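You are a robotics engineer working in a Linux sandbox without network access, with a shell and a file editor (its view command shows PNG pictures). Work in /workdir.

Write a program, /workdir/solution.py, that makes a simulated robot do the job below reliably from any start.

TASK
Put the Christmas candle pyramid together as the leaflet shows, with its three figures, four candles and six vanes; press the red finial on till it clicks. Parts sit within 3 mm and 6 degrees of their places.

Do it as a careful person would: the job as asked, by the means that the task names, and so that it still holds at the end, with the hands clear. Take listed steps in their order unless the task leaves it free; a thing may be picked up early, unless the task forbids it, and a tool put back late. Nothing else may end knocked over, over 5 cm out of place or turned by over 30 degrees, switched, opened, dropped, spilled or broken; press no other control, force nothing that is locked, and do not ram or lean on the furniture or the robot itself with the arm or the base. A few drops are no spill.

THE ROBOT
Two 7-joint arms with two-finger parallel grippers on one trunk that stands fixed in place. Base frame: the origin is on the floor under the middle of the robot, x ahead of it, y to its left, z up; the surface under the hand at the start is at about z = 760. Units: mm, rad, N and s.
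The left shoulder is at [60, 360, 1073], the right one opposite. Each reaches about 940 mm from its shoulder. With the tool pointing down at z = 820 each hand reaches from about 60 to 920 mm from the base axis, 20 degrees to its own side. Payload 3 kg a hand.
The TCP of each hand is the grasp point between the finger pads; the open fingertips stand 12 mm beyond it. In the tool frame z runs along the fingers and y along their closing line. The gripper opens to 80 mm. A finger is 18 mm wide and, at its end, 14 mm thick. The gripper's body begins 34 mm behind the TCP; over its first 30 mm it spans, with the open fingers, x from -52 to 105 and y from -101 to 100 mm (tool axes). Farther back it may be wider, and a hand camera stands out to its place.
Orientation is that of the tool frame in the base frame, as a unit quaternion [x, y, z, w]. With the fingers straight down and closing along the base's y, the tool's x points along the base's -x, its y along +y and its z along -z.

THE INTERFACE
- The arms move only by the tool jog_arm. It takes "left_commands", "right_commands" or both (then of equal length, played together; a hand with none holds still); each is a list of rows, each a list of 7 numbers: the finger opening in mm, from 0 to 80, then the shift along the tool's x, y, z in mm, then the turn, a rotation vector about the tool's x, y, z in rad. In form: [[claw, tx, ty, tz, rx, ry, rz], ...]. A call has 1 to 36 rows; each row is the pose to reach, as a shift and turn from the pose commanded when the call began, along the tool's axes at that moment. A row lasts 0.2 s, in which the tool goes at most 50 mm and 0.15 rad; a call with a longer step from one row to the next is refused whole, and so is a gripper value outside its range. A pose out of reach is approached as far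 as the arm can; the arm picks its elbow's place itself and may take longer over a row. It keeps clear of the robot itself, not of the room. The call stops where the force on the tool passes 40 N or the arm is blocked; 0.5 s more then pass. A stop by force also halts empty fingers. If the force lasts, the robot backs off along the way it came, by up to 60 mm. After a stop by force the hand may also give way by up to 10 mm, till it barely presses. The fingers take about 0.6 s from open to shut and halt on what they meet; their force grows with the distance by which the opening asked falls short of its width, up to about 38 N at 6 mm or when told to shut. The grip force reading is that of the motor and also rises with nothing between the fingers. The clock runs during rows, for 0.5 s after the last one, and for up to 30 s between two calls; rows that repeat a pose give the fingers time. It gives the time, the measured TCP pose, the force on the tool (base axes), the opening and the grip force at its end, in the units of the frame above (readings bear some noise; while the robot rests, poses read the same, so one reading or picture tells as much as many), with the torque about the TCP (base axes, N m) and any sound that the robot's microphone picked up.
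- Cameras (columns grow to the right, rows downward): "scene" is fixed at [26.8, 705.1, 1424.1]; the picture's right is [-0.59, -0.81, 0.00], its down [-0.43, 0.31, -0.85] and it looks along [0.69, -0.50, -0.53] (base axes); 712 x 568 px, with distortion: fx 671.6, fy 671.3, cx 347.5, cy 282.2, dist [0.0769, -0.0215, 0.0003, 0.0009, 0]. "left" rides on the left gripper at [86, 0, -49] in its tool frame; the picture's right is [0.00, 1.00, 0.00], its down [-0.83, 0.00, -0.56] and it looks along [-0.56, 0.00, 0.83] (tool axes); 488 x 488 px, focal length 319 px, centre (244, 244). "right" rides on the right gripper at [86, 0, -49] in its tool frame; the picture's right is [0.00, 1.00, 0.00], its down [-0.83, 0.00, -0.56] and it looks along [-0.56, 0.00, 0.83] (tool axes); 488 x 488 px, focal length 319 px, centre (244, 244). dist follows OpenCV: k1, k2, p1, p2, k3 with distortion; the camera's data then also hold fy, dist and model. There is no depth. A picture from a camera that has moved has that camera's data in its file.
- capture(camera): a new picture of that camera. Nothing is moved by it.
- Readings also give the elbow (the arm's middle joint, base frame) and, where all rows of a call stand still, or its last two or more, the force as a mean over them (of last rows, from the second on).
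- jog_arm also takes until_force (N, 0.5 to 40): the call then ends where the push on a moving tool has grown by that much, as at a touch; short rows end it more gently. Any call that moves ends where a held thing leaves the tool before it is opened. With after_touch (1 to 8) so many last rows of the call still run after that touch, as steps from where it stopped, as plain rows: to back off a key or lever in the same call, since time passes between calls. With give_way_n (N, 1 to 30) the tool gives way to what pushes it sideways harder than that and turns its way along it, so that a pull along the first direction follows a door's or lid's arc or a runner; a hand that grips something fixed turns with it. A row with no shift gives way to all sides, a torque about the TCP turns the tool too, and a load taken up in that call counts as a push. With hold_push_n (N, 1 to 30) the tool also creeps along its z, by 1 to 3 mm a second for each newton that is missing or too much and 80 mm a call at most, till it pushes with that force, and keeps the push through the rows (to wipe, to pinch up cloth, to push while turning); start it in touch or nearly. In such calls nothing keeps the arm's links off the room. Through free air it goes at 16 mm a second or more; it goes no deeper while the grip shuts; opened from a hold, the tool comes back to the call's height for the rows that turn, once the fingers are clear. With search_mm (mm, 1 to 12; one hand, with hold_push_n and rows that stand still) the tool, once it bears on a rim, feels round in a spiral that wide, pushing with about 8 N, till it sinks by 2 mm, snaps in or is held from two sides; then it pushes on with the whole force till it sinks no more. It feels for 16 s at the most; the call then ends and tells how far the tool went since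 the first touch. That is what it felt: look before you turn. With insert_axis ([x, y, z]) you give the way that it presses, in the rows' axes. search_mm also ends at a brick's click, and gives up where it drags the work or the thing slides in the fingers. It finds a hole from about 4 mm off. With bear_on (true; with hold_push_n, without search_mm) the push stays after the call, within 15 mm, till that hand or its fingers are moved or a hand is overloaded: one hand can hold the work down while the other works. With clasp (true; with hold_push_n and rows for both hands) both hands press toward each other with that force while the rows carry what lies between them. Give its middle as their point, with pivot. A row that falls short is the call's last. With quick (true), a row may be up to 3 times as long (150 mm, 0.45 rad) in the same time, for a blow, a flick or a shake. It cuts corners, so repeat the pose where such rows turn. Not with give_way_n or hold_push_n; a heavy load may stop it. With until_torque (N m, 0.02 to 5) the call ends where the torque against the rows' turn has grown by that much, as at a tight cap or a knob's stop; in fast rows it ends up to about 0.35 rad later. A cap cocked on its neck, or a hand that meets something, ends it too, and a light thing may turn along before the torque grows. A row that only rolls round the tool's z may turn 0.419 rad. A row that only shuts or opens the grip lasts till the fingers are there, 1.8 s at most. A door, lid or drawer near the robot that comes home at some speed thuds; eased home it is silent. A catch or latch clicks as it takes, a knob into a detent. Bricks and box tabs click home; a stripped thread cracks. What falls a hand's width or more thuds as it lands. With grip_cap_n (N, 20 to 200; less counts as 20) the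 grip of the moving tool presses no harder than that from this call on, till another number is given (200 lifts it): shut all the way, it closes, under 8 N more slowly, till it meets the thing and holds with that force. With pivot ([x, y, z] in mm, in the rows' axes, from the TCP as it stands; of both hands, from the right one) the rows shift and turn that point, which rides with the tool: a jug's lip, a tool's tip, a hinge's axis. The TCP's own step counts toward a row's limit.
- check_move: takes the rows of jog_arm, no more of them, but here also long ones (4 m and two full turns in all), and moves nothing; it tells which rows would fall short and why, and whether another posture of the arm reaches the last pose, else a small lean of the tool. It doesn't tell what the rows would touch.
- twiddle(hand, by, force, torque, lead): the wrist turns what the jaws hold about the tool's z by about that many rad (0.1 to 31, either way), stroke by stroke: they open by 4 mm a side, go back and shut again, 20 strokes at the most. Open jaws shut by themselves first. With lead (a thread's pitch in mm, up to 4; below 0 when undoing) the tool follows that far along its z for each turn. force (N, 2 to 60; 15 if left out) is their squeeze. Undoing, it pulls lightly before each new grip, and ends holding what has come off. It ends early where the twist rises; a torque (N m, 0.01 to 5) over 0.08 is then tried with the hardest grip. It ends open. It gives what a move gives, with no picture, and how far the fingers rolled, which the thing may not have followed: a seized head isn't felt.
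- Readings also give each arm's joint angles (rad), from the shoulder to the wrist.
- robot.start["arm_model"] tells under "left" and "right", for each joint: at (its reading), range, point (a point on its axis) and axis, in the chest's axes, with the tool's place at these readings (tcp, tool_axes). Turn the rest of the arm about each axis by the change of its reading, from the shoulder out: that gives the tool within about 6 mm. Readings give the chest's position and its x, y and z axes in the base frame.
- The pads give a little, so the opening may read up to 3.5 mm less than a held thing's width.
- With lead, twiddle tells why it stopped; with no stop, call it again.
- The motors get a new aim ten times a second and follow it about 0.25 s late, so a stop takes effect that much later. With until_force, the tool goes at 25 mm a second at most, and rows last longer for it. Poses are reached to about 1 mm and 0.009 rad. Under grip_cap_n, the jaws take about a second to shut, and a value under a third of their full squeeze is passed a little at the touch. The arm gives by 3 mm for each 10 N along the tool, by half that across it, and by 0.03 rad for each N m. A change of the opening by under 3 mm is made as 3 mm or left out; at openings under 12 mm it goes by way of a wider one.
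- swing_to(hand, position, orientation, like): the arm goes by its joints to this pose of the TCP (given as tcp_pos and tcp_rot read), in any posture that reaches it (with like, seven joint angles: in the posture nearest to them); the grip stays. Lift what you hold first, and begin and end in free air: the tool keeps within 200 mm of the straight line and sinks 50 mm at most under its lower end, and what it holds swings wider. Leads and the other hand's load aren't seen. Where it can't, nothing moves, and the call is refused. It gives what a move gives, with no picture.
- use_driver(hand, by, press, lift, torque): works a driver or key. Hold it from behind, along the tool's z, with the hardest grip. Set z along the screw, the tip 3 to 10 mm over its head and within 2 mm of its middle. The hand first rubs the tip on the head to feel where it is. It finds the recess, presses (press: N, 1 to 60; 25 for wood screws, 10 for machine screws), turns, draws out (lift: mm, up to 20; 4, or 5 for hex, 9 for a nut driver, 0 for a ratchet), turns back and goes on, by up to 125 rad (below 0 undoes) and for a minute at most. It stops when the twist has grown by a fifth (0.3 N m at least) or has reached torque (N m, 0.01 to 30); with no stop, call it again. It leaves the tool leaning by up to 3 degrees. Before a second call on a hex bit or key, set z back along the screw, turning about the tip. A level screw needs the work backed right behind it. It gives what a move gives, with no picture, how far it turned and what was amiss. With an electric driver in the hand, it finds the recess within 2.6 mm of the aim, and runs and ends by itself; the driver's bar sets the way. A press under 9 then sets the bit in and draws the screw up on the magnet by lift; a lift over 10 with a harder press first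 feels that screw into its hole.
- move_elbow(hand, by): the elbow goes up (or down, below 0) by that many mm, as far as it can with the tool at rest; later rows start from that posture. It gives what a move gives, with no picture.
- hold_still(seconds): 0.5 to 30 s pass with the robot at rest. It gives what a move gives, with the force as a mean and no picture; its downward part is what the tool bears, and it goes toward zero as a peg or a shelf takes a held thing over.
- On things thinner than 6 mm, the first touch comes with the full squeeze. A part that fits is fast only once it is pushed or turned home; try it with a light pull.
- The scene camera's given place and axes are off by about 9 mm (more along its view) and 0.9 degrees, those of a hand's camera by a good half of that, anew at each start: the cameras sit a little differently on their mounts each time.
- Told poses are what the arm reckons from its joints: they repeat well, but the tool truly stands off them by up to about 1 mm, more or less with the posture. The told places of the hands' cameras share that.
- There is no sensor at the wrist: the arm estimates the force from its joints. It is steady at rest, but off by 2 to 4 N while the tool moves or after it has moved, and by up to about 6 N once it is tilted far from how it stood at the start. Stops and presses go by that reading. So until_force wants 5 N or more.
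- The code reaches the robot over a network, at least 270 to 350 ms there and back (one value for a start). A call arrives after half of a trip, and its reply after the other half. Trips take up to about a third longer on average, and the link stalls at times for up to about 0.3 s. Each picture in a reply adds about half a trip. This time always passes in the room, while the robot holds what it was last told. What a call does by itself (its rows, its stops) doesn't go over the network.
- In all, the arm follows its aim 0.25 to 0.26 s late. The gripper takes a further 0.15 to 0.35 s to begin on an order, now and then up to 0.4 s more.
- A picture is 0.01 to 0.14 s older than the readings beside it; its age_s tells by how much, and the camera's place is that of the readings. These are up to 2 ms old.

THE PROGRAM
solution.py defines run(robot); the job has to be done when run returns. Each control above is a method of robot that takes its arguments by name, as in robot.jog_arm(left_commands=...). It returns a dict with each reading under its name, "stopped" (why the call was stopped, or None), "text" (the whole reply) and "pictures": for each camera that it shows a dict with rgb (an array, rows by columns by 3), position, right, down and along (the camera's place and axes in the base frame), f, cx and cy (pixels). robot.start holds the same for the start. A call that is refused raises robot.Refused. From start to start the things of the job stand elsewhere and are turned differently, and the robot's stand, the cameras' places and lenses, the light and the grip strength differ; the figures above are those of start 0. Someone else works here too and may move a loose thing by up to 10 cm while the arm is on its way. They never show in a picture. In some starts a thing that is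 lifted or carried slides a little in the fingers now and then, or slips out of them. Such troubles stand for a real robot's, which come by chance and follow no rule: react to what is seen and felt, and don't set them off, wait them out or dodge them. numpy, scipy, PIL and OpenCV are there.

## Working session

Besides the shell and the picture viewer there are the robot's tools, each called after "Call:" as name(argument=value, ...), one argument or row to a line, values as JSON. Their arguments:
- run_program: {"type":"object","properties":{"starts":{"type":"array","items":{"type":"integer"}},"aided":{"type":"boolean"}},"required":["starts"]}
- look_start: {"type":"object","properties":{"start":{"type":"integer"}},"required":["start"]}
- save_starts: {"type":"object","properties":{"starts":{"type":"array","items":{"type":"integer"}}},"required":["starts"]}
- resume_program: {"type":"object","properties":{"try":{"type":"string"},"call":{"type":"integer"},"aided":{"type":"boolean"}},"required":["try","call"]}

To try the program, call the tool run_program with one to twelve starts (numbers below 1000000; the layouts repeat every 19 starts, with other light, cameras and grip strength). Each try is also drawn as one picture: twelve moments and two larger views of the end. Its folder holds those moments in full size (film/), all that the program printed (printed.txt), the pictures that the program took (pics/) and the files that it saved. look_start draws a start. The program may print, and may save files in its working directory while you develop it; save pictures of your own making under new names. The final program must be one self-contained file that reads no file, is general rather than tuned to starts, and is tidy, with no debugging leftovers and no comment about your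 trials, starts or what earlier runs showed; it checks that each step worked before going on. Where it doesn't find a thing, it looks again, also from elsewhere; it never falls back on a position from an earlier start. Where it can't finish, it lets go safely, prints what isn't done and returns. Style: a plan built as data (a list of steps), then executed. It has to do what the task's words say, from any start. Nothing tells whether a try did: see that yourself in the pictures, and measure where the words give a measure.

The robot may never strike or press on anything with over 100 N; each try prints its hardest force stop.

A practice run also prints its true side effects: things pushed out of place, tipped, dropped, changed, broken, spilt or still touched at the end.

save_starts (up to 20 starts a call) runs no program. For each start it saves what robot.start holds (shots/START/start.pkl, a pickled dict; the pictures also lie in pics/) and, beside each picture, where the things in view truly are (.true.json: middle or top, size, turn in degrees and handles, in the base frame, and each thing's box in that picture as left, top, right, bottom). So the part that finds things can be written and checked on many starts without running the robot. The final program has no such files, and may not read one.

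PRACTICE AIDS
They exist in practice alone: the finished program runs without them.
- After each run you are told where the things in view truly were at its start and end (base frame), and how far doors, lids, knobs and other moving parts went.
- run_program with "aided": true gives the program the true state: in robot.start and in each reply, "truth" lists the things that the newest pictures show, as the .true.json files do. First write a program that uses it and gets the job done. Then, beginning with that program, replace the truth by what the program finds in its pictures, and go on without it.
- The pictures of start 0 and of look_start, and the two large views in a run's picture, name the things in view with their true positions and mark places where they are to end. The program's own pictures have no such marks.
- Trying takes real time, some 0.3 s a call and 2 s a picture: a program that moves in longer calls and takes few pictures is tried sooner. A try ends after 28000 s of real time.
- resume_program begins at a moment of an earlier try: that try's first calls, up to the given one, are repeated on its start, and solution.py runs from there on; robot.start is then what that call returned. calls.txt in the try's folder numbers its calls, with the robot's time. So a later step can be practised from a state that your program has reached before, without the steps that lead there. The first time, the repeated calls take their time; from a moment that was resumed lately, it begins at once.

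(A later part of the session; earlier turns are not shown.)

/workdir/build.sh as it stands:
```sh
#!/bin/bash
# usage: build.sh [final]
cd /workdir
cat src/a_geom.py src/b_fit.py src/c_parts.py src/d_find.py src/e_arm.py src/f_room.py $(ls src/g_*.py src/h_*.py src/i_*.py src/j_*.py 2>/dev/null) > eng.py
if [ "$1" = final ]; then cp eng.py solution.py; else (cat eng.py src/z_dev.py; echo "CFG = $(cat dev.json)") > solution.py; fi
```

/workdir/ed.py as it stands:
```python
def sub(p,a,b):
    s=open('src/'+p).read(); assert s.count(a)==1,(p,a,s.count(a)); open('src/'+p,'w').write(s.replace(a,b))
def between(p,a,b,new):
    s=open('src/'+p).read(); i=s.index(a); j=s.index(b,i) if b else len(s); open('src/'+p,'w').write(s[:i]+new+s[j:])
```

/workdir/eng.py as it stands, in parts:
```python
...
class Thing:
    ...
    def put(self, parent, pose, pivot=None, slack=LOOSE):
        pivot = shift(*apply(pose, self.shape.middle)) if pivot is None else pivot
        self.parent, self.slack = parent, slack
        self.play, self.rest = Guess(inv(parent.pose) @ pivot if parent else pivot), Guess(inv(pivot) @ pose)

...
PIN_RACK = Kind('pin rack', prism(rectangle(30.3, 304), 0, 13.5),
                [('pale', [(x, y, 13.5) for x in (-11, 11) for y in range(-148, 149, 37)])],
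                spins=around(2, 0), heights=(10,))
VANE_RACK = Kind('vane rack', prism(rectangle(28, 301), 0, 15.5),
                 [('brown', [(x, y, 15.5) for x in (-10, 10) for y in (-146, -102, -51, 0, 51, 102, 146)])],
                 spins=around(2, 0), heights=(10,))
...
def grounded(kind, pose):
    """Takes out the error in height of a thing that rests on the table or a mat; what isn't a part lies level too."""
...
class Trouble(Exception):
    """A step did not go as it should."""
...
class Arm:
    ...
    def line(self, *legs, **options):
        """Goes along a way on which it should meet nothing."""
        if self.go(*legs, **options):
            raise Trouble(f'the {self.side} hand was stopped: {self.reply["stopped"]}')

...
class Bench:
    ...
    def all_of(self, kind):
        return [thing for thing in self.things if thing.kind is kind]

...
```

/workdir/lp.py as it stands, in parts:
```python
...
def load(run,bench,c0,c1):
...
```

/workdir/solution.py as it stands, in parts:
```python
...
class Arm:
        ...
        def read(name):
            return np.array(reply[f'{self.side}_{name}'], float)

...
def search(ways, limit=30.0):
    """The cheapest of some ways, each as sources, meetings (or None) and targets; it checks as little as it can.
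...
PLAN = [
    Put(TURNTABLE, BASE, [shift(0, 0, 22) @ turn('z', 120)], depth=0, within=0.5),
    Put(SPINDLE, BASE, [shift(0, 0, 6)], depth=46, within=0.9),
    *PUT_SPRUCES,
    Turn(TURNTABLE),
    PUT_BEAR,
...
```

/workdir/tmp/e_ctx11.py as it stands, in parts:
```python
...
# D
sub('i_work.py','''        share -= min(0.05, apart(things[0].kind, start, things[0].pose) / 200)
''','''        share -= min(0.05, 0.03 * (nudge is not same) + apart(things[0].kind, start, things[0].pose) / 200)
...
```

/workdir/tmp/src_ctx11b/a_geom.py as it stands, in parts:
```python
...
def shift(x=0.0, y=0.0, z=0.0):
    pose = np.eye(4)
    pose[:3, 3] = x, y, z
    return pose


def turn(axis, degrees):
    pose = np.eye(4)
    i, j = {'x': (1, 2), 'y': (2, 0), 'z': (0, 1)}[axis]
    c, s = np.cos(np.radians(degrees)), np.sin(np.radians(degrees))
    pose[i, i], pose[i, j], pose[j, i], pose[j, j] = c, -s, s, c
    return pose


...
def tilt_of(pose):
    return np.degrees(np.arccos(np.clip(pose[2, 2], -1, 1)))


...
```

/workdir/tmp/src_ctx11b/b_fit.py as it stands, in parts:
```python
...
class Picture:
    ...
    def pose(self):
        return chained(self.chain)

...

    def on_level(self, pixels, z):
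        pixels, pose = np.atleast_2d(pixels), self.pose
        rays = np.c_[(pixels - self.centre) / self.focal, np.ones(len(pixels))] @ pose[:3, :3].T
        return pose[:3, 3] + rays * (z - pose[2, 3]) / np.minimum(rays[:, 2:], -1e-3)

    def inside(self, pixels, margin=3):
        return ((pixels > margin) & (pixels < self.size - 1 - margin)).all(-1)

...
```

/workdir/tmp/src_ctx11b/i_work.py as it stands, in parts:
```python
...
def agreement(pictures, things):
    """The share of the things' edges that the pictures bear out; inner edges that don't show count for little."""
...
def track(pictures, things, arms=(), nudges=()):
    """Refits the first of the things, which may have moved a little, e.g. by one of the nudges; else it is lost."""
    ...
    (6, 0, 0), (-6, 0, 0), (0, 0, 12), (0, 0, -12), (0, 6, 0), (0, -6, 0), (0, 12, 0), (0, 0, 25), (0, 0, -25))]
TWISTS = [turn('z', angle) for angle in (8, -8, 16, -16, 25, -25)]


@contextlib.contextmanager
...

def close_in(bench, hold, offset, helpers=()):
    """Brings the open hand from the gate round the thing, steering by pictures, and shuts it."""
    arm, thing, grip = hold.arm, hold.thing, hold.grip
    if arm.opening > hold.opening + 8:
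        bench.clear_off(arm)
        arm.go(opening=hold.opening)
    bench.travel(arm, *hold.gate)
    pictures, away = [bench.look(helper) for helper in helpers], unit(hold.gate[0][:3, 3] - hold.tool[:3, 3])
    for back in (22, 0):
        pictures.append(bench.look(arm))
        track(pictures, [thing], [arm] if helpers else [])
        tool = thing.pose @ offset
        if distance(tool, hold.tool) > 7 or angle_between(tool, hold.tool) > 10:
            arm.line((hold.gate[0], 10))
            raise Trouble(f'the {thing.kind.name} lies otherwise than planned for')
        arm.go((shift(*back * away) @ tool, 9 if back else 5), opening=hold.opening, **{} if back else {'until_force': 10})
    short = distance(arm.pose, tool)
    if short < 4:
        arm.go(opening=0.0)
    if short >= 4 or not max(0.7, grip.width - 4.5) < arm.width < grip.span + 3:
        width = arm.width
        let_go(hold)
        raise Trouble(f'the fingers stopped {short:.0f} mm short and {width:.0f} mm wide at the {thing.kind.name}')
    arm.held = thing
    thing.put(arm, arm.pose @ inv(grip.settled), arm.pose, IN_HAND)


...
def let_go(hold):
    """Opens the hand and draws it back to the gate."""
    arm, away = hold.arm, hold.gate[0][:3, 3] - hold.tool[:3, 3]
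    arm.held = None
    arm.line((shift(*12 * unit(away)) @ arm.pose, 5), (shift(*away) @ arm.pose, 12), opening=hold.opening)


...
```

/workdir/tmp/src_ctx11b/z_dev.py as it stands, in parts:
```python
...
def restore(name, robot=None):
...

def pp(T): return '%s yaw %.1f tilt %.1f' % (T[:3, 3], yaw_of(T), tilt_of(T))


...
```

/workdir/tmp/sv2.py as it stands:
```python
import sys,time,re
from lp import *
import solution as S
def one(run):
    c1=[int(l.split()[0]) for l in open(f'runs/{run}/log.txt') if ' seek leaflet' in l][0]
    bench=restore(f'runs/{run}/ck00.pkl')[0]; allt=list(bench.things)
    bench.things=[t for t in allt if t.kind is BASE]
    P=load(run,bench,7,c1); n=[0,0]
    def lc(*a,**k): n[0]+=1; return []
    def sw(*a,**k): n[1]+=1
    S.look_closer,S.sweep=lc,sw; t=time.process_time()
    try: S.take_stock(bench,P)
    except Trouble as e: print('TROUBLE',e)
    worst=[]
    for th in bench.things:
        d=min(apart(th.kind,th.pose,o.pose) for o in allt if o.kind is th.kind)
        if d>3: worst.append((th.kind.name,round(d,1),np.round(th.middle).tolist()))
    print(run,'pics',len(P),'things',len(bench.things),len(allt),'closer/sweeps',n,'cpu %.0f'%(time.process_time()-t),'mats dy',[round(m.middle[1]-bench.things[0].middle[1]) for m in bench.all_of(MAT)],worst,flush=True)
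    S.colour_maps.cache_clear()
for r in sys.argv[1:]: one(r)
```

```bash
cd /workdir; cat > tmp/fx3.py <<'EOF'
import sys; sys.path.insert(0,'/workdir')
from ed import *
sub('i_work.py','''TWISTS = [turn('z', angle) for angle in (8, -8, 16, -16, 25, -25)]
''','''TWISTS = [turn('z', angle) for angle in (8, -8, 16, -16, 25, -25)]
SHOVES = [shift(x) for x in (8, -8, 16, -16)]
''')
sub('i_work.py','''def close_in(bench''','''def check_racks(bench, pictures):
    """Corrects the place of a rack that has shifted, if the pictures show it."""
    for rack in bench.all_of(VANE_RACK) + bench.all_of(PIN_RACK):
        if agreement(pictures, [rack]) < 0.25:
            with contextlib.suppress(Lost):
                track(pictures, [rack], nudges=SHOVES)
                rack.put(None, grounded(rack.kind, rack.pose))


def close_in(bench''')
sub('i_work.py','''            arm.line((hold.gate[0], 10))
            raise''','''            arm.line((hold.gate[0], 10))
            check_racks(bench, pictures)
            raise''')
sub('i_work.py','''        let_go(hold)
        raise Trouble(f'the fingers''','''        let_go(hold)
        check_racks(bench, pictures)
        raise Trouble(f'the fingers''')
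EOF
python tmp/fx3.py; ./build.sh; cat src/h_plan.py; sed -n 1,30p src/a_geom.py
```

```text
# ---------------------------------------------------------------- choosing arms and grips

HAND_OVER = 4.0
HOVER = 3.5
MEETING_SPOTS = list(itertools.product((590, 640), (-180, -60, 60, 180, 300), (880, 990)))


def openings(grip):
    return [min(80.0, max(13.0, grip.span + spare)) for spare in (16, 10, 6)]


def crowding(gap):
    return 2.5 / (gap + 0.8) if gap > 0 else np.inf


def shunning(thing, tools):
    """The cost of tool poses that are like those at which something has gone wrong with the thing."""
    cost = np.zeros(tools.shape[:-2])
    for miss in thing.misses:
        alike = np.abs(np.einsum('...ij,ij->...j', tools[..., :3, :3], miss.tool[:3, :3]))[..., 1:].min(-1) > 0.93
        cost += 3 * (alike & (np.linalg.norm(tools[..., :3, 3] - miss.tool[:3, 3], axis=-1) < 12))
    return cost


class Hold:
    """An arm's grip on a thing at some pose, and how the hand gets there and away.

    The open hand passes the gate. With the thing it passes the pose straight above, and the outlet."""

    def __init__(self, arm, thing, grip, pose, tool, joints):
        self.arm, self.thing, self.grip, self.pose, self.tool, self.joints = arm, thing, grip, pose, tool, joints
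        self.opening = self.gate = self.above = self.outlet = None

    def find_opening(self, space):
        """Finds how wide the fingers may open here; gives the cost."""
        if space.hand_gap(self.tool, openings(self.grip)[-1], True, 1) < 0 or space.arm_gap(self.arm.side, self.joints) < 3:
            return np.inf
        space = Space(space.bodies + [(self.thing.shape, self.pose)])
        cost, self.opening = min((crowding(space.hand_gap(self.tool, opening, reach=10)) + 0.35 * k, opening)
                                 for k, opening in enumerate(openings(self.grip)))
        return cost

    def find_gate(self, space):
        """Finds the way for the open hand, if there is one."""
        space = Space(space.bodies + [(self.thing.shape, self.pose)])
        self.gate = way_out(space, self.arm.side, self.tool, self.joints, self.opening, least=40)
        return self.gate

    def find_outlet(self, space, rise=None):
        """Finds the way for the hand with the thing in it, which first rises so far or else till it is free."""
        load = apply(inv(self.grip.settled), self.thing.shape.skin(4))
        if space.gap(apply(self.tool, load), reach=0) < space.gap(apply(self.pose, self.thing.shape.skin(4)), reach=0) - 6:
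            return None
        for height in np.arange(3, 60, 3) if rise is None else np.linspace(0, rise, 6)[1:]:
            self.above = shift(0, 0, height) @ self.tool
            if space.hand_gap(self.above, self.grip.width, reach=3) < 0:
                return None
            if rise is None and space.gap(apply(self.above, load), reach=5) > 2:
                break
        self.outlet = way_out(space, self.arm.side, self.above, self.joints, self.grip.width, load)
        return self.outlet

    def bodies(self):
        """The room that the arm needs for all this."""
        stations = [(self.tool, self.joints), self.gate] + [self.outlet] * bool(self.outlet)
        return [body for tool, joints in stations for body in arm_bodies(self.arm.side, joints, tool, self.opening)]


class Holds:
    """An arm's grips on a thing at any of some poses. A cost is only a lower bound until that hold is checked."""

    def __init__(self, bodies, arm, thing, poses, grips, rise=None, penalties=0.0, spins=None):
        self.space, self.arm, self.thing, self.grips, self.rise, self.checked = Space(bodies), arm, thing, grips, rise, {}
        finer = (0, 2.5, 5, 7.5) if thing.kind.round and len(grips) == 1 else (0,)
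        spins = spins or [spin @ turn('z', angle) for spin in thing.kind.spins for angle in finer]
        self.poses = np.array([pose @ spin for pose in poses for spin in spins])
        self.tools = self.poses @ np.array([grip.pose for grip in grips])[:, None]
        tools = self.tools.reshape(-1, 4, 4)
        likely = (within_reach(arm.side, tools) & self.space.screen(tools, 0, 2)).reshape(len(grips), -1)
        self.joints, self.costs = np.zeros((*likely.shape, 7)), np.full(likely.shape, np.inf)
        self.joints[likely], self.costs[likely] = postures(arm.side, self.tools[likely], samples=48)
        self.costs = (0.5 * self.costs + np.repeat(np.broadcast_to(penalties, len(poses)), len(spins))
                      + np.array([[grip.cost / 2 + sum(miss.grip is grip for miss in thing.misses)] for grip in grips])
                      + shunning(thing, self.tools))
        if rise:
            self.costs += np.maximum(np.degrees(np.arccos(np.clip(-self.tools[..., 2, 2], -1, 1))) - thing.kind.lean, 0) / 4

    def best(self, g):
        """The best hold with a grip, or None if checking has changed the costs."""
        k = self.costs[g].argmin()
        hold = self.checked.get((g, k))
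        if hold is None:
            hold = self.checked[g, k] = Hold(self.arm, self.thing, self.grips[g], self.poses[k], self.tools[g, k],
                                             self.joints[g, k])
            self.costs[g, k] += hold.find_opening(self.space)
            return None
        if not hold.outlet and not (hold.find_gate(self.space) and hold.find_outlet(self.space, self.rise)):
            self.costs[g, k] = np.inf
            return None
        return hold


class InHand:
    """A hold that an arm already has."""

    def __init__(self, arm, thing, grip):
        self.arm, self.thing, self.grips, self.costs = arm, thing, [grip], np.zeros((1, 1))

    def best(self, _):
        return self


@functools.lru_cache(maxsize=None)
def offerings(side):
    """Tool poses over the table at which an arm can easily offer a thing, with their joint angles and costs."""
    tools = np.array([shift(*spot) @ turn('z', azimuth) @ turn('y', slope) @ turn('z', roll) for spot in MEETING_SPOTS
                      for azimuth in range(0, 360, 20) for slope in range(70, 171, 20) for roll in range(0, 360, 30)])
    tools = tools[(tools[:, 2, :3] @ KNUCKLES.T).min(1) + tools[:, 2, 3] > TABLE + 70]
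    joints, costs = postures(side, tools, samples=24)
    costs = 0.5 * costs + (tools[:, 2, 3] - 880) / 200 + (640 - tools[:, 0, 3]) / 120
    best = np.argsort(costs)[:6000:3]
    return tools[best], joints[best], costs[best]


class Meetings:
    """The ways to pass a thing from one of some grips to any grip of the other hand; costs are as with Holds."""

    def __init__(self, bodies, source, taker):
        self.bodies, self.source, self.taker, self.thing = bodies, source, taker, source.thing
        self.costs = np.full((len(source.grips), len(self.thing.kind.grips)), HAND_OVER)
        self.screened, self.checked = {}, {}

    def best(self, a, b):
        """The giver's hold and the taker's, or None if checking has changed the costs."""
        if (a, b) in self.checked:
            return self.checked[a, b]
        kind, given = self.thing.kind, self.source.grips[a]
        spins = np.array(kind.spins[::3 if kind.round else 1])
        if a not in self.screened:
            tools = inv(given.settled) @ spins @ np.array([grip.pose for grip in kind.grips])[:, None]
            probes = np.array([np.vstack([KNUCKLES] + [(x, y, z) for x in (-8, 8) for z in (10, -5, -25) for y in
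                                                       np.multiply((-1, 1), grip.width / 2 + 8)]) for grip in kind.grips])
            points = np.einsum('gsij,gpj->gspi', tools[..., :3, :3], probes) + tools[..., None, :3, 3]
            gaps = hand_shape(round(given.width + 4)).gap(points.reshape(-1, 3), 12).reshape(points.shape[:3]).min(2)
            self.screened[a] = np.where(gaps > 2, np.minimum(gaps, 12) - tools[..., 2, 2], -np.inf)
            self.costs[a, gaps.max(1) <= 2] = np.inf
            return None
        cost, self.checked[a, b] = min(
            (self.meet(given, kind.grips[b], spins[k]) for k in np.argsort(-self.screened[a][b])[:2]
             if self.screened[a][b, k] > 0), key=lambda found: found[0])
        self.costs[a, b] += cost
        return None

    def meet(self, given, taken, spin):
        """The cost of passing between two grips, and the two holds."""
        giver, relative = self.source.arm, inv(given.settled) @ spin @ taken.pose
        hand = Space([(hand_shape(round(given.width)), np.eye(4))])
        if hand.hand_gap(relative, openings(taken)[-1], reach=5) < 0.5 or hand.hand_gap(relative, taken.width - 1, reach=5) < 2.5:
            return np.inf, None
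        tools, joints, costs = offerings(giver.side)
        others, efforts = postures(self.taker.side, tools @ relative, samples=24)
        costs = costs + shunning(self.thing, tools)
        space, load, tries = Space(self.bodies), apply(inv(given.settled), self.thing.shape.skin(6)), 0
        for k in np.argsort(costs + 0.5 * efforts)[:150]:
            if efforts[k] == np.inf or tries == 3:
                break
            if (space.lets_pass(giver.side, joints[k], given.width, load)
                    and space.lets_pass(self.taker.side, others[k], taken.width)):
                pose, tries = tools[k] @ inv(given.settled), tries + 1
                give = Hold(giver, self.thing, given, pose, tools[k], joints[k])
                take = Hold(self.taker, self.thing, taken, pose @ spin, tools[k] @ relative, others[k])
                spaces = [Space(self.bodies + arm_bodies(hold.arm.side, hold.joints, hold.tool, hold.grip.width))
                          for hold in (take, give)]
                cost = give.find_opening(spaces[0]) + take.find_opening(spaces[1])
                if cost < np.inf and give.find_gate(spaces[0]) and take.find_gate(spaces[1]):
                    return cost / 2 + max(0.0, costs[k] + 0.5 * efforts[k] - 2) / 2, (give, take)
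        return np.inf, None


def buried(bench, thing):
    """Does another loose part lie over the thing?"""
    others = [(other.shape, other.pose) for other in bench.things if other is not thing and other.kind.grips]
    points = apply(thing.pose, thing.shape.skin(4))
    gaps = [Space(others).gap(points + height * UP, reach=3) for height in (0, 4, 8, 14, 22, 32)]
    return min(gaps) < min(gaps[0], 0) - 0.5


PAD_ZONE = np.array([(-8.85, 8.85), (-5.1, 12.0)])


def slants(thing, count):
    """Random tool poses from above, each with some point of the thing between its pads."""
    tools = np.tile(np.eye(4), (count, 1, 1))
    angles = RANDOM.uniform((0, 115, -35), (360, 245, 35), (count, 3))
    tools[:, :3, :3] = Rotation.from_euler('ZYX', angles, degrees=True).as_matrix()
    tools[:, :3, 3] = (RANDOM.choice(apply(thing.pose, thing.shape.skin(1.5)), count)
                       - np.einsum('nij,nj->ni', tools[:, :3, :3], RANDOM.uniform((-5, 0, 0), (5, 0, 10), (count, 3))))
    return tools


def rough_grips(thing, tools):
    """The grips that these tool poses give: where the pads meet opposite spots, or a thin plate that they square up."""
    poses, skin = inv(thing.pose) @ tools, thing.shape.skin(1.5)
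    points = ((skin - poses[:, None, :3, 3]) @ poses[:, :3, :3]).astype(np.float32)
    across, y = points[..., ::2], points[..., 1]
    depth = np.minimum(across - PAD_ZONE[:, 0], PAD_ZONE[:, 1] - across).min(2)
    high, low = np.where(depth > 0, y, -99).max(1), np.where(depth > 0, y, 99).min(1)
    span, y = high - low, y - (high + low)[:, None] / 2

    def mean(values, chosen):
        return np.einsum('np,npk->nk', chosen / np.maximum(chosen.sum(1, keepdims=True), 1), values)

    touching = [(depth > 0) & (side * y > span[:, None] / 2 - 0.7) for side in (1, -1)]
    slope = np.linalg.norm(mean(across, touching[0]) - mean(across, touching[1]), axis=1) / np.maximum(span, 1)
    firm = np.min([np.where(spots, depth, 0).max(1) for spots in touching], axis=0)
    centre = mean(points, depth > 0)
    spread = (points - centre[:, None]) * (depth > 0)[..., None]
    sizes, axes = np.linalg.eigh(spread.transpose(0, 2, 1) @ spread / np.maximum((depth > 0).sum(1), 1)[:, None, None])
    normals = axes[:, :, 0] * np.sign(axes[:, 1:2, 0])
    skew = np.degrees(np.arccos(np.minimum(normals[:, 1], 1)))
    fouled = ((np.abs(across[..., 0]) < 11) & (across[..., 1] < -5.1) & (np.abs(y) > span[:, None] / 2 + 4)).any(1)
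    thin, grips = (sizes[:, 0] < 1.1) & (sizes[:, 1] > 5) & (skew < 42), []
    for k in np.flatnonzero(~fouled & (span < 68) & (thin | (slope < 0.4) & (firm > 2.5) & (span > 5))):
        pose, lever = poses[k] @ shift(0, (high[k] + low[k]) / 2), np.linalg.norm(poses[k, :3, 3] - thing.shape.middle)
        if thin[k]:
            square = from_vector(np.r_[centre[k], unit(np.cross((0, 1, 0), normals[k])) * np.radians(skew[k])])
            grips.append(Grip(pose, 1.9, 3 * (skew[k] / 40) ** 2 + 20 / sizes[k, 1], span[k],
                              poses[k] @ square @ shift(-centre[k, 0], 0, -centre[k, 2])))
        else:
            grips.append(Grip(pose, span[k], 2 + 12 * slope[k] + 10 / firm[k] + lever / 40))
    return grips


def socketed(bench, thing):
    """Does the thing stand in a hole, where a skew grip would jam it?"""
    return Space(bench.bodies([thing])).gap(apply(thing.pose, thing.shape.skin(4)), reach=0) < -3


def best_holds(sources, limit):
    """The holds of some sources that cost less than the limit, the cheapest first and each unlike those before."""
    while sources:
        source = min(sources, key=lambda source: source.costs.min())
        if source.costs.min() > limit:
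            return
        hold = source.best(source.costs.min(1).argmin())
        if hold:
            yield hold
            source.costs[(np.einsum('gkij,ij->gkj', source.tools[..., :3, :3], hold.tool[:3, :3]).min(-1) > 0.94)
                         & (np.linalg.norm(source.tools[..., :3, 3] - hold.tool[:3, 3], axis=-1) < 12)] = np.inf


def pickings(bench, things, count):
    """Each arm's holds on each of the things: with their usual grips, or with the best from so many random tool poses."""
    for thing, arm in itertools.product(things, bench.arms):
        holds = functools.partial(Holds, bench.bodies([thing]), arm, thing, [thing.pose], penalties=6 * buried(bench, thing))
        if not count:
            yield holds(thing.kind.grips)
        elif not socketed(bench, thing):
            tools = slants(thing, count)
            tools = tools[within_reach(arm.side, tools)]
            tools = tools[Space(bench.bodies([thing])).screen(tools, 14, 1)][:12000]
            grips = [grip for k in range(0, len(tools), 200) for grip in rough_grips(thing, tools[k:k + 200])]
            found = list(itertools.islice(best_holds([holds(grips, spins=[np.eye(4)])], 20), 8)) if grips else []
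            if found:
                yield holds([hold.grip for hold in found], spins=[np.eye(4)])


def choose_any(bench, things):
    """The best hold for just picking one of the things up; the harder that is, the more grips are tried."""
    return next((hold for count, limit in ((0, 6), (40000, 10), (0, 30), (400000, 30))
                 for hold in best_holds(list(pickings(bench, things, count)), limit)), None)


def search(ways, limit=30.0):
    """The cheapest of some ways, each as sources, meetings (or None) and targets; it checks as little as it can.

    Gives its cost and the holds for picking the thing up, for handing it over (or None) and for putting it in."""

    def cheapest(source, meetings, target):
        first, last = source.costs.min(1), target.costs.min(1)
        if meetings is None:
            return (first + last).min(), (first + last).argmin(), (first + last).argmin()
        totals = first[:, None] + meetings.costs + last
        return totals.min(), *np.unravel_index(totals.argmin(), totals.shape)

    queue = [(0.0, k) for k in range(len(ways))] + [(limit, -1)]
    while queue[0][0] < limit and sum(len(meetings.checked) for _, meetings, _ in ways if meetings) < 250:
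        k = heapq.heappop(queue)[1]
        (source, meetings, target), (cost, a, b) = ways[k], cheapest(*ways[k])
        if cost <= queue[0][0]:
            pick = source.best(a)
            put = pick and (isinstance(target, Relay) or target.best(b))
            passing = put and meetings and meetings.best(a, b)
            if put and (not meetings or passing and target.best(b)):
                return cost, pick, passing, target.best(b)
        heapq.heappush(queue, (cost, k))
    return None


def present_hold(thing):
    return InHand(thing.parent, thing, Grip(inv(thing.pose) @ thing.parent.pose, thing.parent.width + 1))


def choose(bench, things, seats, rise, penalties=0.0, count=0):
    """The best way to bring one of the things to one of the seats, straight down from so high.

    Given a count, it is picked up with one of so many random grips, and then passed on once or twice."""
    bodies, held = bench.bodies(things if len(things) == 1 else ()), things[0].parent in bench.arms
    sources = [present_hold(things[0])] if held else list(pickings(bench, things, count))
    places = {arm: Holds(bodies, arm, things[0], seats, sources[0].grips if arm is things[0].parent else things[0].kind.grips,
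                         rise, penalties) for arm in bench.arms}
    relays = {arm: Relay(bodies, arm, places[bench.other(arm)]) for arm in bench.arms}
    ways = []
    for source in sources:
        taker = bench.other(source.arm)
        meetings = Meetings(bodies, source, taker)
        ways += [(source, meetings, relays[taker]) if count else (source, None, places[source.arm]),
                 (source, meetings, places[taker])]
    return search(ways)


class Relay:
    """The grips of an arm from which the other one can take a thing back and put it in; costs are as with Holds."""

    def __init__(self, bodies, arm, places):
        self.bodies, self.arm, self.places, self.checked = bodies, arm, places, {}
        self.costs = np.array([[grip.cost / 2 + 2 * HAND_OVER] for grip in places.grips])

    def best(self, g):
        if g not in self.checked:
            source = InHand(self.arm, self.places.thing, self.places.grips[g])
            self.checked[g] = search([(source, Meetings(self.bodies, source, self.places.arm), self.places)], 14.0)
            self.costs[g] += 0 if self.checked[g] else np.inf
        return self.checked[g]


def choose_relay(bench, thing, seats, rise):
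    """A way to give a held thing to the other hand so that this one can take it back with a better grip."""
    source, bodies, other = present_hold(thing), bench.bodies(), bench.other(thing.parent)
    places = Holds(bodies, source.arm, thing, seats, thing.kind.grips, rise)
    return search([(source, Meetings(bodies, source, other), Relay(bodies, other, places))])


def choose_crank(bench, host, degrees):
    """The best hold on a thing in the host for turning that by so much, and the holds along the way."""
    riders = [thing for thing in bench.things if thing.parent is host]
    fixed = bench.bodies(riders + [host])
    sources = [Holds(bench.bodies([rider]), arm, rider, [rider.pose], rider.kind.grips)
               for rider in riders for arm in bench.arms if not arm.held]
    moves = [host.pose @ turn('z', angle) @ inv(host.pose) for angle in np.linspace(0, degrees, int(abs(degrees) / 6) + 2)]
    while True:
        source = min(sources, key=lambda source: source.costs.min())
        if source.costs.min() > 12:
            raise Trouble(f'there is no way to turn the {host.kind.name}')
        g, k = np.unravel_index(source.costs.argmin(), source.costs.shape)
        arc = [source.best(g)]
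        if not arc[0]:
            continue
        source.costs[g, k], (hold,) = np.inf, arc
        for move in moves[1:]:
            (joints,), (cost,) = postures(hold.arm.side, move @ hold.tool, arc[-1].joints)
            if (cost > 6 or np.abs(joints - arc[-1].joints).max() > 0.35
                    or Space(fixed).hand_gap(move @ hold.tool, hold.opening, reach=3) < 1):
                break
            arc.append(Hold(hold.arm, hold.thing, hold.grip, move @ hold.pose, move @ hold.tool, joints))
        else:
            space = Space(fixed + [(thing.shape, moves[-1] @ thing.pose) for thing in riders + [host] if thing is not hold.thing])
            if arc[-1].find_opening(space) < np.inf and arc[-1].find_gate(space):
                return hold, arc


def free_spots(bench, thing, lay):
    """Poses in which a thing could lie so on the table or a mat, well clear of all else, the handiest first."""
    mats, middle = bench.all_of(MAT), bench.all_of(BASE)[0].middle
    others = Space([(other.shape, other.pose) for other in bench.things if other is not thing and other.kind is not MAT])
    yaws, found = [0] if thing.kind.round and lay[2, 2] > 0.99 else range(0, 360, 45), []
    for x, y, yaw in itertools.product((600, 640, 680), range(-420, 421, 60), yaws):
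        pose = shift(x, middle[1] + y, TABLE) @ turn('z', yaw) @ shift(*-apply(lay, thing.shape.middle)[:2]) @ lay
        points = apply(pose, thing.shape.skin(12))
        over = np.min([mat.shape.gap(apply(inv(mat.pose), points * (1, 1, 0) + (0, 0, TABLE + 5))) for mat in mats], axis=0)
        if (over.max() < -4 or over.min() > 8) and points[:, 0].min() > NEAR + 25:
            pose = shift(0, 0, 10 * (over.max() < 0)) @ pose
            room = others.gap(apply(pose, thing.shape.skin(12)), reach=70)
            if room > 25:
                found.append((abs(middle[1] + y) / 300 - room / 40, len(found), pose))
    return [pose for _, _, pose in sorted(found)]


@contextlib.contextmanager
def supposing(thing, parent, pose):
    """Lets a thing be somewhere else while a plan is tried out."""
    before = dict(vars(thing))
    thing.put(parent, pose)
    try:
        yield
    finally:
        vars(thing).update(before)


def ways_down(bench, thing):
    """Ways to set a held thing down, each unlike those before."""
    for lay in thing.kind.lays:
        spots = free_spots(bench, thing, lay)
        for _ in range(8):
            way = spots and choose(bench, [thing], spots[:60], HOVER, np.arange(len(spots[:60])) / 30)
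            if not way:
                spots = spots[60:]
                continue
            yield way
            down = way[3].pose
            spots = [spot for spot in spots if distance(spot, down) > 130
                     or apart(thing.kind, shift(*down[:3, 3] - spot[:3, 3]) @ spot, down) > 5]


def choose_detour(bench, thing, seats, rise):
    """A way to set a held thing down so that it can then be taken to one of the seats."""
    for way in ways_down(bench, thing):
        with supposing(thing, None, way[3].pose):
            if choose(bench, [thing], seats, rise):
                return way
    return None
import contextlib
import functools
import heapq
import itertools

import cv2
import numpy as np
from scipy.spatial import ConvexHull, cKDTree
from scipy.spatial.transform import Rotation

# ---------------------------------------------------------------- poses (4 x 4, mm; angles in degrees)

UP = np.array([0.0, 0.0, 1.0])


def shift(x=0.0, y=0.0, z=0.0):
    pose = np.eye(4)
    pose[:3, 3] = x, y, z
    return pose


def turn(axis, degrees):
    pose = np.eye(4)
    i, j = {'x': (1, 2), 'y': (2, 0), 'z': (0, 1)}[axis]
    c, s = np.cos(np.radians(degrees)), np.sin(np.radians(degrees))
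    pose[i, i], pose[i, j], pose[j, i], pose[j, j] = c, -s, s, c
    return pose


def pose_of(rotation, position):
```

```bash
cd /workdir; cat src/e_arm.py; sed -n 30,207p src/a_geom.py
```

```text
# ---------------------------------------------------------------- an arm: its joints, its hand and its camera

SHOULDER = np.array([60.0, -360.0, 1073.0])
LOWEST = np.array([-2.862, -1.728, -2.862, 0.105, -2.862, -0.576, -3.648])
HIGHEST = np.array([2.862, 1.728, 2.862, 3.037, 2.862, 3.124, 2.077])
STRETCHED = 719.0
DOWN = turn('y', 180)
CAMERA = shift(86, 0, -49) @ turn('y', -34.17) @ turn('z', 90)


def mirror(side):
    """The left arm is reckoned as the mirror image of the right one."""
    return np.array([1, -1 if side == 'left' else 1, 1, 1.0])


def links(side, joints):
    """The tool's pose at these joint angles, and balls round the arm (their centres and radii)."""
    q, flip = np.degrees(joints), mirror(side)
    elbow = shift(*SHOULDER) @ turn('z', q[0]) @ turn('y', q[1]) @ turn('z', q[2]) @ shift(82.5, 0, 316)
    wrist = elbow @ turn('y', q[3]) @ shift(-82.5, 0, 384) @ turn('z', q[4])
    flange = wrist @ turn('y', q[5]) @ shift(-88)
    balls = [(elbow, (0, -35, 0), 75), (elbow, (0, 35, 0), 75), (wrist, (0, 0, -290), 65), (wrist, (0, 0, -200), 70),
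             (wrist, (0, -55, -110), 55), (wrist, (0, 55, -110), 55), (wrist, (0, -65, 0), 62), (wrist, (0, 65, 0), 62),
             (wrist, (0, 0, 0), 62), (flange, (30, 0, 0), 55), (flange, (0, 0, -15), 55), (flange, (0, 0, 35), 50)]
    centres = np.array([apply(pose, point) for pose, point, _ in balls]) * flip[:3]
    return (flange @ shift(0, 0, 207) @ turn('z', q[6])) * np.outer(flip, flip), centres, np.array([b[2] for b in balls])


def within_reach(side, tools):
    """A first, rough check of many tool poses at once."""
    flange = tools[:, :3, 3] - 207 * tools[:, :3, 2] - SHOULDER * mirror(side)[:3]
    along = (flange * tools[:, :3, 2]).sum(1)
    return np.hypot(along, np.sqrt((flange ** 2).sum(1) - along ** 2) - 88) < STRETCHED - 5


def postures(side, tools, near=None, samples=72):
    """For each tool pose the easiest joint angles, or those nearest to the given ones, and their cost (inf if none)."""
    if np.size(tools) > 16 * 1000:
        return tuple(map(np.concatenate, zip(*(postures(side, half, near, samples) for half in np.array_split(tools, 2)))))
    tools = np.reshape(tools, (-1, 1, 4, 4)) * np.outer(mirror(side), mirror(side))
    rolls = np.linspace(LOWEST[6], HIGHEST[6], samples) if near is None else near[6] + np.linspace(-0.9, 0.9, 121)
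    q7, branch = np.tile(rolls, 2), np.repeat([1.0, -1.0], len(rolls))

    def mix(angle, a, b):
        return np.cos(angle)[..., None] * a + np.sin(angle)[..., None] * b

    def dot(a, b):
        return (a * b).sum(-1)

    x7, y7, z6, tcp = (tools[..., :3, k] for k in range(4))
    x6, y6 = mix(q7, x7, -y7), mix(q7, y7, x7)
    wrist = tcp - 207 * z6 + 88 * x6 - SHOULDER
    span, upper, lower = np.linalg.norm(wrist, axis=-1), np.hypot(82.5, 316), np.hypot(82.5, 384)
    with np.errstate(invalid='ignore', divide='ignore'):
        q4 = (np.arccos((span ** 2 - upper ** 2 - lower ** 2) / (2 * upper * lower))
              + np.arctan2(82.5, 316) + np.arctan2(82.5, 384))
        across, onward = -82.5 + 82.5 * np.cos(q4) - 316 * np.sin(q4), 384 + 82.5 * np.sin(q4) + 316 * np.cos(q4)
        a, b = dot(wrist, z6), -dot(wrist, x6)
        q6 = np.arctan2(b, a) + branch * np.arccos(onward / np.hypot(a, b))
        z4 = mix(q6, z6, -x6)
        x4 = (wrist - onward[..., None] * z4) / across[..., None]
        y4, x3, z3 = np.cross(z4, x4), mix(q4, x4, z4), mix(q4, z4, -x4)
        q1, q2 = np.arctan2(z3[..., 1], z3[..., 0]), np.arccos(np.clip(z3[..., 2], -1, 1))
        q3, back = np.arctan2(y4[..., 2], -x3[..., 2]), np.abs(q1) > np.pi / 2
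        joints = np.stack([q1 - back * np.pi * np.sign(q1), np.where(back, -q2, q2), q3 - back * np.pi * np.sign(q3), q4,
                           np.arctan2(-dot(y6, x4), dot(y6, y4)), q6, q7 + 0 * q6], -1)
        spare = np.minimum(joints - LOWEST, HIGHEST - joints)
        elbow = SHOULDER + 316 * z3 + 82.5 * x3
        cost = ((0.12 / spare).sum(-1) + 12 / (STRETCHED - span) + 0.25 * joints[..., 2] ** 2
                + np.maximum(1150 - elbow[..., 2], 0) / 150 + np.maximum(elbow[..., 1] + 260, 0) / 80)
        cost = np.where((spare > 0.1).all(-1) & (span < STRETCHED - 5), cost, np.inf)
    rank = cost if near is None else np.where(np.isfinite(cost), 30 * ((joints - near) ** 2).sum(-1) + cost, np.inf)
    rows, best = np.arange(len(cost)), rank.argmin(1)
    return joints[rows, best], cost[rows, best]


def finger():
    """A finger whose pad's face lies at y = 0; only the edges of its tip are matched with pictures."""
    tip = np.vstack([rectangle(17.7, 34.2, 3.9)[:14] + (0, -5.1), [(-8.85, -5.1), (8.85, -5.1)]])
    pad = prism(tip, -14.1, 0).at(turn('x', 90))
    shank = [(x, y, z) for x in (-10.5, 10.5) for y, z in ((5, -5), (15, -5), (10, -22), (26, -22), (10, -35), (26, -35))]
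    return Shape([], pad.solids + [shank]), prism(tip, -9.2, 0).at(turn('x', 90))


FINGER, PAD = finger()
PALM = Shape([], loft([at_height(rectangle(*size, 9), z)
                       for size, z in (((62, 196), -100), ((47, 204), -72), ((40, 202), -34))]).solids)
FITTINGS = Shape([], (box(-52, -20, -15, 15, -82, -43) + box(-30, 30, -88, 88, -160, -100)
                      + box(-13, 13, -13, 13, -13, 13).at(shift(91, 0, -65) @ turn('y', -34))
                      + lathe([(45, -170), (45, -100)], 16)).solids
                 + [[(x, y, z + dz) for x, z in ((20, -94), (88, -68)) for dz in (-5, 5) for y in (-5, 5)]])
KNUCKLES = np.array([(x, y, z) for x, z in ((-20, -34), (20, -34), (-31, -100), (31, -100)) for y in (-100, -35, 35, 100)]
                    + [(-52, 0, -43), (-52, 0, -82), (109, 0, -68), (95, 0, -47), (-45, 0, -170), (45, 0, -170)], float)


def finger_poses(opening):
    return [turn('z', angle) @ shift(0, opening / 2) for angle in (0, 180)]


@functools.lru_cache(maxsize=None)
def hand_shape(opening):
    return FINGER.copies(finger_poses(opening)) + PALM + FITTINGS


@functools.lru_cache(maxsize=None)
def hand_points(opening, coarse=False):
    """Points over the hand, and the distance that each has to keep from things."""
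    fingers = np.vstack([apply(pose, FINGER.skin(8 if coarse else 3.5)) for pose in finger_poses(opening)])
    palm = np.vstack([shape.skin(16 if coarse else 8) for shape in (PALM, FITTINGS)])
    return np.vstack([fingers, palm]), np.r_[np.where(fingers[:, 2] > -6, 0.6, 1.5), np.full(len(palm), 2.8)]


class Trouble(Exception):
    """A step did not go as it should."""


class Lost(Trouble):
    """A thing is not where it was thought to be."""

    def __init__(self, thing, how='is not where it was'):
        super().__init__(f'the {thing.kind.name} {how}')
        self.thing = thing


class Arm:
    """One arm. What it holds has it as its parent.

    told is the tool's pose as the arm reckons it, and aim what it was last asked for in that reckoning. The true
    pose differs by a lasting bias and by the error that pictures have shown since the last swing."""

    def __init__(self, robot, side):
        self.robot, self.side = robot, side
        self.mount, self.bias, self.cast = Guess(CAMERA), Guess(np.eye(4)), np.zeros(3)
        self.opening, self.held, self.clicked = 80.0, None, False
        self.note(robot.start, np.eye(4))
        self.aim, self.lag, self.offsets = self.told, np.eye(4), []

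    @property
    def pose(self):
        return chained(self.chain)

    @property
    def error(self):
        return self.chain[0].pose @ inv(self.told)

    def reckoned(self, pose):
        return self.lag @ inv(self.error) @ pose @ inv(self.bias.pose)

    def note(self, reply, error):
        def read(name):
            return np.array(reply[f'{self.side}_{name}'], float)

        self.told = pose_of(Rotation.from_quat(read('tcp_rot')).as_matrix(), read('tcp_pos'))
        self.chain, self.reply = [Guess(error @ self.told), self.bias], reply
        self.joints, self.force, self.width = read('joint angles'), read('force'), float(read('grip_width'))
        self.clicked |= any(sound in reply.get('text', '').partition('heard')[2] for sound in ('snap', 'click'))

    def call(self, control, **arguments):
        try:
            return getattr(self.robot, control)(**arguments)
        except self.robot.Refused as refusal:
            raise Trouble(f'{control} was refused: {refusal}') from refusal

    def jog(self, aims, yields=12, **options):
        """Runs through the aims, one a row; tells whether it was stopped, or fell short by more than it may yield."""
        for first in range(0, len(aims), 36):
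            part = aims[first:first + 36]
            rows = [[float(self.opening)] + to_vector(inv(self.aim) @ aim).tolist() for aim in part]
            self.note(self.call('jog_arm', **{f'{self.side}_commands': rows}, **options), self.error)
            self.aim = part[-1]
            if self.reply['stopped'] or distance(self.aim, self.told) > yields:
                self.aim = self.told
                self.check_load()
                return True
        return False

    def check_load(self):
        if self.held and 'left the tool' in str(self.reply['stopped']):
            raise Lost(self.held)

    def go(self, *legs, opening=None, **options):
        """Sets the opening, then goes straight along legs, each a pose and the mm a row; tells whether it was stopped."""
        aims = [self.aim] * (1 if opening in (None, self.opening) else 2)
        self.opening = self.opening if opening is None else opening
        for pose, step in legs:
            start = aims[-1]
            whole = to_vector(inv(start) @ self.reckoned(pose))
            count = int(max(np.linalg.norm(whole[:3]) / step, np.linalg.norm(whole[3:]) / min(0.12, step / 100))) + 1
            aims += [start @ from_vector(whole * k / count) for k in range(1, count + 1)]
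        return self.jog(aims[1:], **options)

    def line(self, *legs, **options):
        """Goes along a way on which it should meet nothing."""
        if self.go(*legs, **options):
            raise Trouble(f'the {self.side} hand was stopped: {self.reply["stopped"]}')

    def swing_once(self, joints, pose):
        """Tells whether the arm took the order."""
        tool = pose @ inv(self.bias.pose)
        try:
            reply = self.call('swing_to', hand=self.side, position=tool[:3, 3].tolist(), like=joints.tolist(),
                              orientation=Rotation.from_matrix(tool[:3, :3]).as_quat().tolist())
        except Trouble:
            return False
        self.note(reply, np.eye(4))
        self.aim, self.lag = tool if distance(tool, self.told) < 5 else self.told, np.eye(4)
        self.check_load()
        if self.aim is not tool or reply['stopped']:
            raise Trouble(f'the {self.side} arm did not arrive: {reply["stopped"]}')
        return True

    def swing(self, joints, pose):
        """Goes to a pose by the joints; where the arm refuses that, in stages and the last bit straight."""
        for _ in range(8):
            if self.swing_once(joints, pose):
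                return
            rest = joints - self.joints
            stages = [(q, links(self.side, q)[0]) for q in self.joints + np.outer((0.85, 0.7, 0.5, 0.3), rest)]
            if np.abs(rest).max() < 0.3:
                return self.line((stages[2][1], 12), (pose, 12))
            if not any(self.swing_once(*stage) for stage in stages):
                break
        raise Trouble(f'the {self.side} arm refuses to swing')

    def picture(self):
        """Takes a picture, which also tells the tool's pose more finely than the readings do."""
        data, error = self.call('capture', camera=self.side)['pictures'][self.side], self.error
        axes = Rotation.from_matrix(np.c_[data['right'], data['down'], data['along']]).as_matrix()
        camera = pose_of(axes, data['position'])
        self.offsets.append((inv(self.told @ CAMERA) @ camera)[2, 3])
        self.told = camera @ inv(CAMERA @ shift(0, 0, np.mean(self.offsets[:8])))
        self.chain[0].pose = error @ self.told
        return Picture(data, self.chain + [self.mount], cast=self.cast)
def pose_of(rotation, position):
    pose = np.eye(4)
    pose[:3, :3], pose[:3, 3] = rotation, position
    return pose


def from_vector(vector):
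    """The pose for a shift and a rotation vector (rad)."""
    return pose_of(cv2.Rodrigues(np.array(vector[3:], float))[0], vector[:3])


def to_vector(pose):
    return np.r_[pose[:3, 3], Rotation.from_matrix(pose[:3, :3]).as_rotvec()]


def inv(pose):
    return pose_of(pose[:3, :3].T, -pose[:3, :3].T @ pose[:3, 3])


def apply(pose, points):
    points = np.asarray(points, float)
    return (pose[:3, :3] @ points.reshape(-1, 3).T + pose[:3, 3:]).T.reshape(points.shape)


def unit(vectors):
    return vectors / np.maximum(np.linalg.norm(vectors, axis=-1, keepdims=True), 1e-9)


def yaw_of(pose):
    return np.degrees(np.arctan2(pose[1, 0], pose[0, 0]))


def tilt_of(pose):
    return np.degrees(np.arccos(np.clip(pose[2, 2], -1, 1)))


def angle_between(a, b):
    return np.degrees(np.arccos(np.clip((np.sum(a[:3, :3] * b[:3, :3]) - 1) / 2, -1, 1)))


def distance(a, b):
    return np.linalg.norm(a[:3, 3] - b[:3, 3])


# ---------------------------------------------------------------- shapes

class Shape:
    """A rigid thing: its edges, to match with pictures, and convex solids, to hide things and keep clear of.

    An edge is a row of its two ends, the normals of its two faces and whether it is a crease."""

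    def __init__(self, edges=(), solids=()):
        self.edges = np.array(edges, float).reshape(-1, 13)
        self.solids = [np.array(solid, float) for solid in solids]
        self._planes = None

    def __add__(self, other):
        return Shape(np.vstack([self.edges, other.edges]), self.solids + other.solids)

    def at(self, pose):
        e, rotation = self.edges, pose[:3, :3].T
        edges = np.c_[apply(pose, e[:, :3]), apply(pose, e[:, 3:6]), e[:, 6:9] @ rotation, e[:, 9:12] @ rotation,
                      e[:, 12]]
        return Shape(edges, [apply(pose, solid) for solid in self.solids])

    def copies(self, poses):
        return sum((self.at(pose) for pose in poses), Shape())

    def _prepare(self):
        if self._planes is None:
            groups = [np.unique(ConvexHull(solid).equations.round(5), axis=0) for solid in self.solids]
            self._planes = np.vstack(groups)
            self._starts = np.cumsum([0] + [len(group) for group in groups[:-1]])
            self.corners = np.vstack(self.solids)
            self.low, self.high = self.corners.min(0), self.corners.max(0)
            self.middle, self.radius = (self.low + self.high) / 2, np.linalg.norm(self.high - self.low) / 2
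        return self

    def hides(self, eye, points, grow):
        """Which of the points does the shape, grown by so many mm, hide from the eye?"""
        self._prepare()
        hidden = np.zeros(len(points), bool)
        rays = points - eye
        along = np.clip((rays @ (self.middle - eye)) / (rays * rays).sum(1), 0, 1)
        near = np.linalg.norm(eye + along[:, None] * rays - self.middle, axis=1) < self.radius + 2
        if near.any():
            rate = rays[near] @ self._planes[:, :3].T
            cut = (grow - self._planes[:, :3] @ eye - self._planes[:, 3]) / np.where(rate == 0, 1e-9, rate)
            enter = np.maximum.reduceat(np.where(rate < 0, cut, 0), self._starts, axis=1)
            leave = np.minimum.reduceat(np.where(rate >= 0, cut, 1), self._starts, axis=1)
            hidden[near] = (enter < np.minimum(leave, 1)).any(1)
        return hidden

    def gap(self, points, reach=np.inf):
        """About how far each point is from the shape, below 0 inside; beyond the reach only roughly."""
        self._prepare()
        x, y, z = (np.abs(points[:, k] - self.middle[k]) - (self.high[k] - self.middle[k]) for k in range(3))
        gaps = np.maximum(np.maximum(x, y), z)
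        near = gaps < reach
        if near.any():
            heights = self._planes[:, :3] @ points[near].T + self._planes[:, 3:]
            gaps[near] = np.min([group.max(0) for group in np.split(heights, self._starts[1:])], axis=0)
        return gaps

    @functools.lru_cache(maxsize=200)
    def skin(self, spacing):
        """Points all over the surface, about so far apart."""
        corners, others = [], []
        for solid in self.solids:
            corners.append(solid)
            for triangle in solid[ConvexHull(solid).simplices]:
                steps = int(2 * np.ptp(triangle, axis=0).max() / spacing) + 1
                i, j = np.tril_indices(steps + 1)
                others.append(np.c_[steps - i, i - j, j] @ triangle / steps)
        points = np.vstack(corners + others)
        points = points[np.sort(np.unique(np.round(points / spacing), axis=0, return_index=True)[1])]
        return points[self.gap(points) > -0.5]


def circle(radius, sides=32):
    angles = 2 * np.pi * np.arange(sides) / sides
    return radius * np.c_[np.cos(angles), np.sin(angles)]


def rectangle(length, width, corner=0.0):
    signs = [(1, 1), (-1, 1), (-1, -1), (1, -1)]
    if not corner:
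        return np.array(signs) * [length / 2, width / 2]
    arcs = circle(corner, 24)
    return np.array([np.multiply(sign, [length / 2 - corner, width / 2 - corner]) + arcs[(6 * k + i) % 24]
                     for k, sign in enumerate(signs) for i in range(7)])


def at_height(outline, z):
    return np.c_[outline, np.full(len(outline), z)]


def edge_rows(start, end, normal_a, normal_b):
    normal_a, normal_b = np.broadcast_to(normal_a, start.shape), np.broadcast_to(normal_b, start.shape)
    return np.c_[start, end, normal_a, normal_b, (normal_a * normal_b).sum(1) < np.cos(np.radians(35))]


def loft(rings):
    """A body through level rings that run counter-clockwise; rings that go down again line a bore."""
    rings = np.array(rings, float)
    after = np.roll(rings, -1, axis=1)
    sides = unit(np.cross(after[1:] - rings[:-1], rings[1:] - after[:-1]))
    faces = [-UP] + list(sides) + [UP]
    edges = [edge_rows(rings[k], after[k], faces[k], faces[k + 1]) for k in range(len(rings))]
    edges += [edge_rows(rings[k], rings[k + 1], sides[k], np.roll(sides[k], 1, axis=0)) for k in range(len(sides))]
    solids = [np.vstack(rings[k:k + 2]) for k in range(len(sides)) if rings[k + 1, 0, 2] > rings[k, 0, 2]]
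    return Shape(np.vstack(edges), solids)


def lathe(profile, sides=32):
    return loft([at_height(circle(radius, sides), z) for radius, z in profile])


def prism(outline, low, high):
    return loft([at_height(outline, low), at_height(outline, high)])


def box(x0, x1, y0, y1, z0, z1):
    return prism(rectangle(x1 - x0, y1 - y0) + [(x0 + x1) / 2, (y0 + y1) / 2], z0, z1)


def hole(outline, z, facing=1):
    """The rim of a hole in a level face."""
    ring = at_height(outline, z)
    edges = edge_rows(ring, np.roll(ring, -1, axis=0), facing * UP, facing * UP)
    edges[:, 12] = 1
    return Shape(edges)


def around(count, radius, first=0.0, z=0.0):
    return [turn('z', first + 360 * k / count) @ shift(radius, 0, z) for k in range(count)]
```

```bash
cd /workdir; ./build.sh final; cat > tmp/unused.py <<'EOF'
import ast,re
s=open('solution.py').read(); t=ast.parse(s); names=set()
for n in ast.walk(t):
    if isinstance(n,(ast.FunctionDef,ast.ClassDef)): names.add(n.name)
    if isinstance(n,ast.Attribute) and isinstance(n.ctx,ast.Store): names.add(n.attr)
for n in t.body:
    if isinstance(n,ast.Assign):
        for x in ast.walk(n.targets[0]):
            if isinstance(x,ast.Name): names.add(x.id)
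print([n for n in sorted(names) if len(re.findall(r'\b'+n+r'\b',s))<2])
# unused locals/args
for f in ast.walk(t):
    if isinstance(f,ast.FunctionDef):
        st={x.id for x in ast.walk(f) if isinstance(x,ast.Name) and isinstance(x.ctx,ast.Store)}|{a.arg for a in f.args.args}
        ld={x.id for x in ast.walk(f) if isinstance(x,ast.Name) and isinstance(x.ctx,ast.Load)}
        u=st-ld-{'_','self'}
        if u: print(f.name,u)
print('max line',max(map(len,s.splitlines())),'lines',len(s.splitlines()))
print([l for l in s.splitlines() if re.search(r'#',l)])
print(re.findall(r'.*\b(?:open\(|pickle|truth|trial|start \d|debug).*',s))
print([l.strip() for l in s.splitlines() if l.strip().startswith('while')])
EOF
python tmp/unused.py
```

```text
['__add__', 'on_level', 'tilt_of']
max line 132 lines 2467
['# ---------------------------------------------------------------- poses (4 x 4, mm; angles in degrees)', '# ---------------------------------------------------------------- shapes', '# ---------------------------------------------------------------- matching shapes with pictures', '# ---------------------------------------------------------------- the kit, each part upright in its own frame', '# ---------------------------------------------------------------- finding things', 'SHADES = [  # the colour; log(red / green), log(blue / green) and log(green); their spreads', '# ---------------------------------------------------------------- an arm: its joints, its hand and its camera', '# ---------------------------------------------------------------- getting about without touching anything', '# ---------------------------------------------------------------- calibrating the cameras and surveying the table', '# ----------------------------------------------------------------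 choosing arms and grips', '# ---------------------------------------------------------------- picking up, handing over and putting in', '# ---------------------------------------------------------------- the job']
[]
['while gone < 200:', 'while queue:', 'while len(found) < count:', 'while sources:', 'while queue[0][0] < limit and sum(len(meetings.checked) for _, meetings, _ in ways if meetings) < 250:', 'while True:']
```

```bash
cd /workdir; cat > tmp/fx4.py <<'EOF'
import sys; sys.path.insert(0,'/workdir')
from ed import *
sub('a_geom.py','''def tilt_of(pose):
    return np.degrees(np.arccos(np.clip(pose[2, 2], -1, 1)))


''','')
sub('z_dev.py','''def pp(T):''','''def tilt_of(pose):
    return np.degrees(np.arccos(np.clip(pose[2, 2], -1, 1)))


def pp(T):''')
between('b_fit.py','    def on_level','    def inside','')
sub('a_geom.py','import contextlib\n','''"""Puts the Christmas candle pyramid together.

The hand cameras are calibrated on the fingers and on the pyramid's base, and each part is found by matching its shape
with their pictures. Then the steps of PLAN are carried out in the leaflet's order. A part is picked up, passed to the
other hand if that gives a better grip, lined up over its seat while both cameras watch, lowered in and looked at again.
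"""

import contextlib
''')
EOF
python tmp/fx4.py; ./build.sh; T=200 ./py tmp/sv2.py 037_start104; cat > tmp/t.py <<'EOF'
from lp import *
run='037_start102'
bench=restore(f'runs/{run}/ck14.pkl')[0]; P=load(run,bench,566,569)[-2:]
print([pp(r.pose) for r in bench.all_of(VANE_RACK)+bench.all_of(PIN_RACK)]); check_racks(bench,P); print([pp(r.pose) for r in bench.all_of(VANE_RACK)+bench.all_of(PIN_RACK)])
EOF
./py tmp/t.py; ./build.sh final; python tmp/unused.py | head -2; python -c "import solution; print(len(solution.PLAN))"; rm -rf tmp/src_ctx12; cp -r src tmp/src_ctx12; cp solution.py tmp/final_a.py; pgrep -a python
```

```text
037_start104 pics 24 things 26 26 closer/sweeps [0, 0] cpu 72 mats dy [306, -305] []
['[ 771.51 -185.17  770.  ] yaw 0.0 tilt 0.0', '[848.21 427.06 770.  ] yaw -0.0 tilt 0.0']
['[ 780.35 -185.14  770.  ] yaw 0.3 tilt 0.0', '[848.21 427.06 770.  ] yaw -0.0 tilt 0.0']
['__add__']
max line 132 lines 2465
27
```

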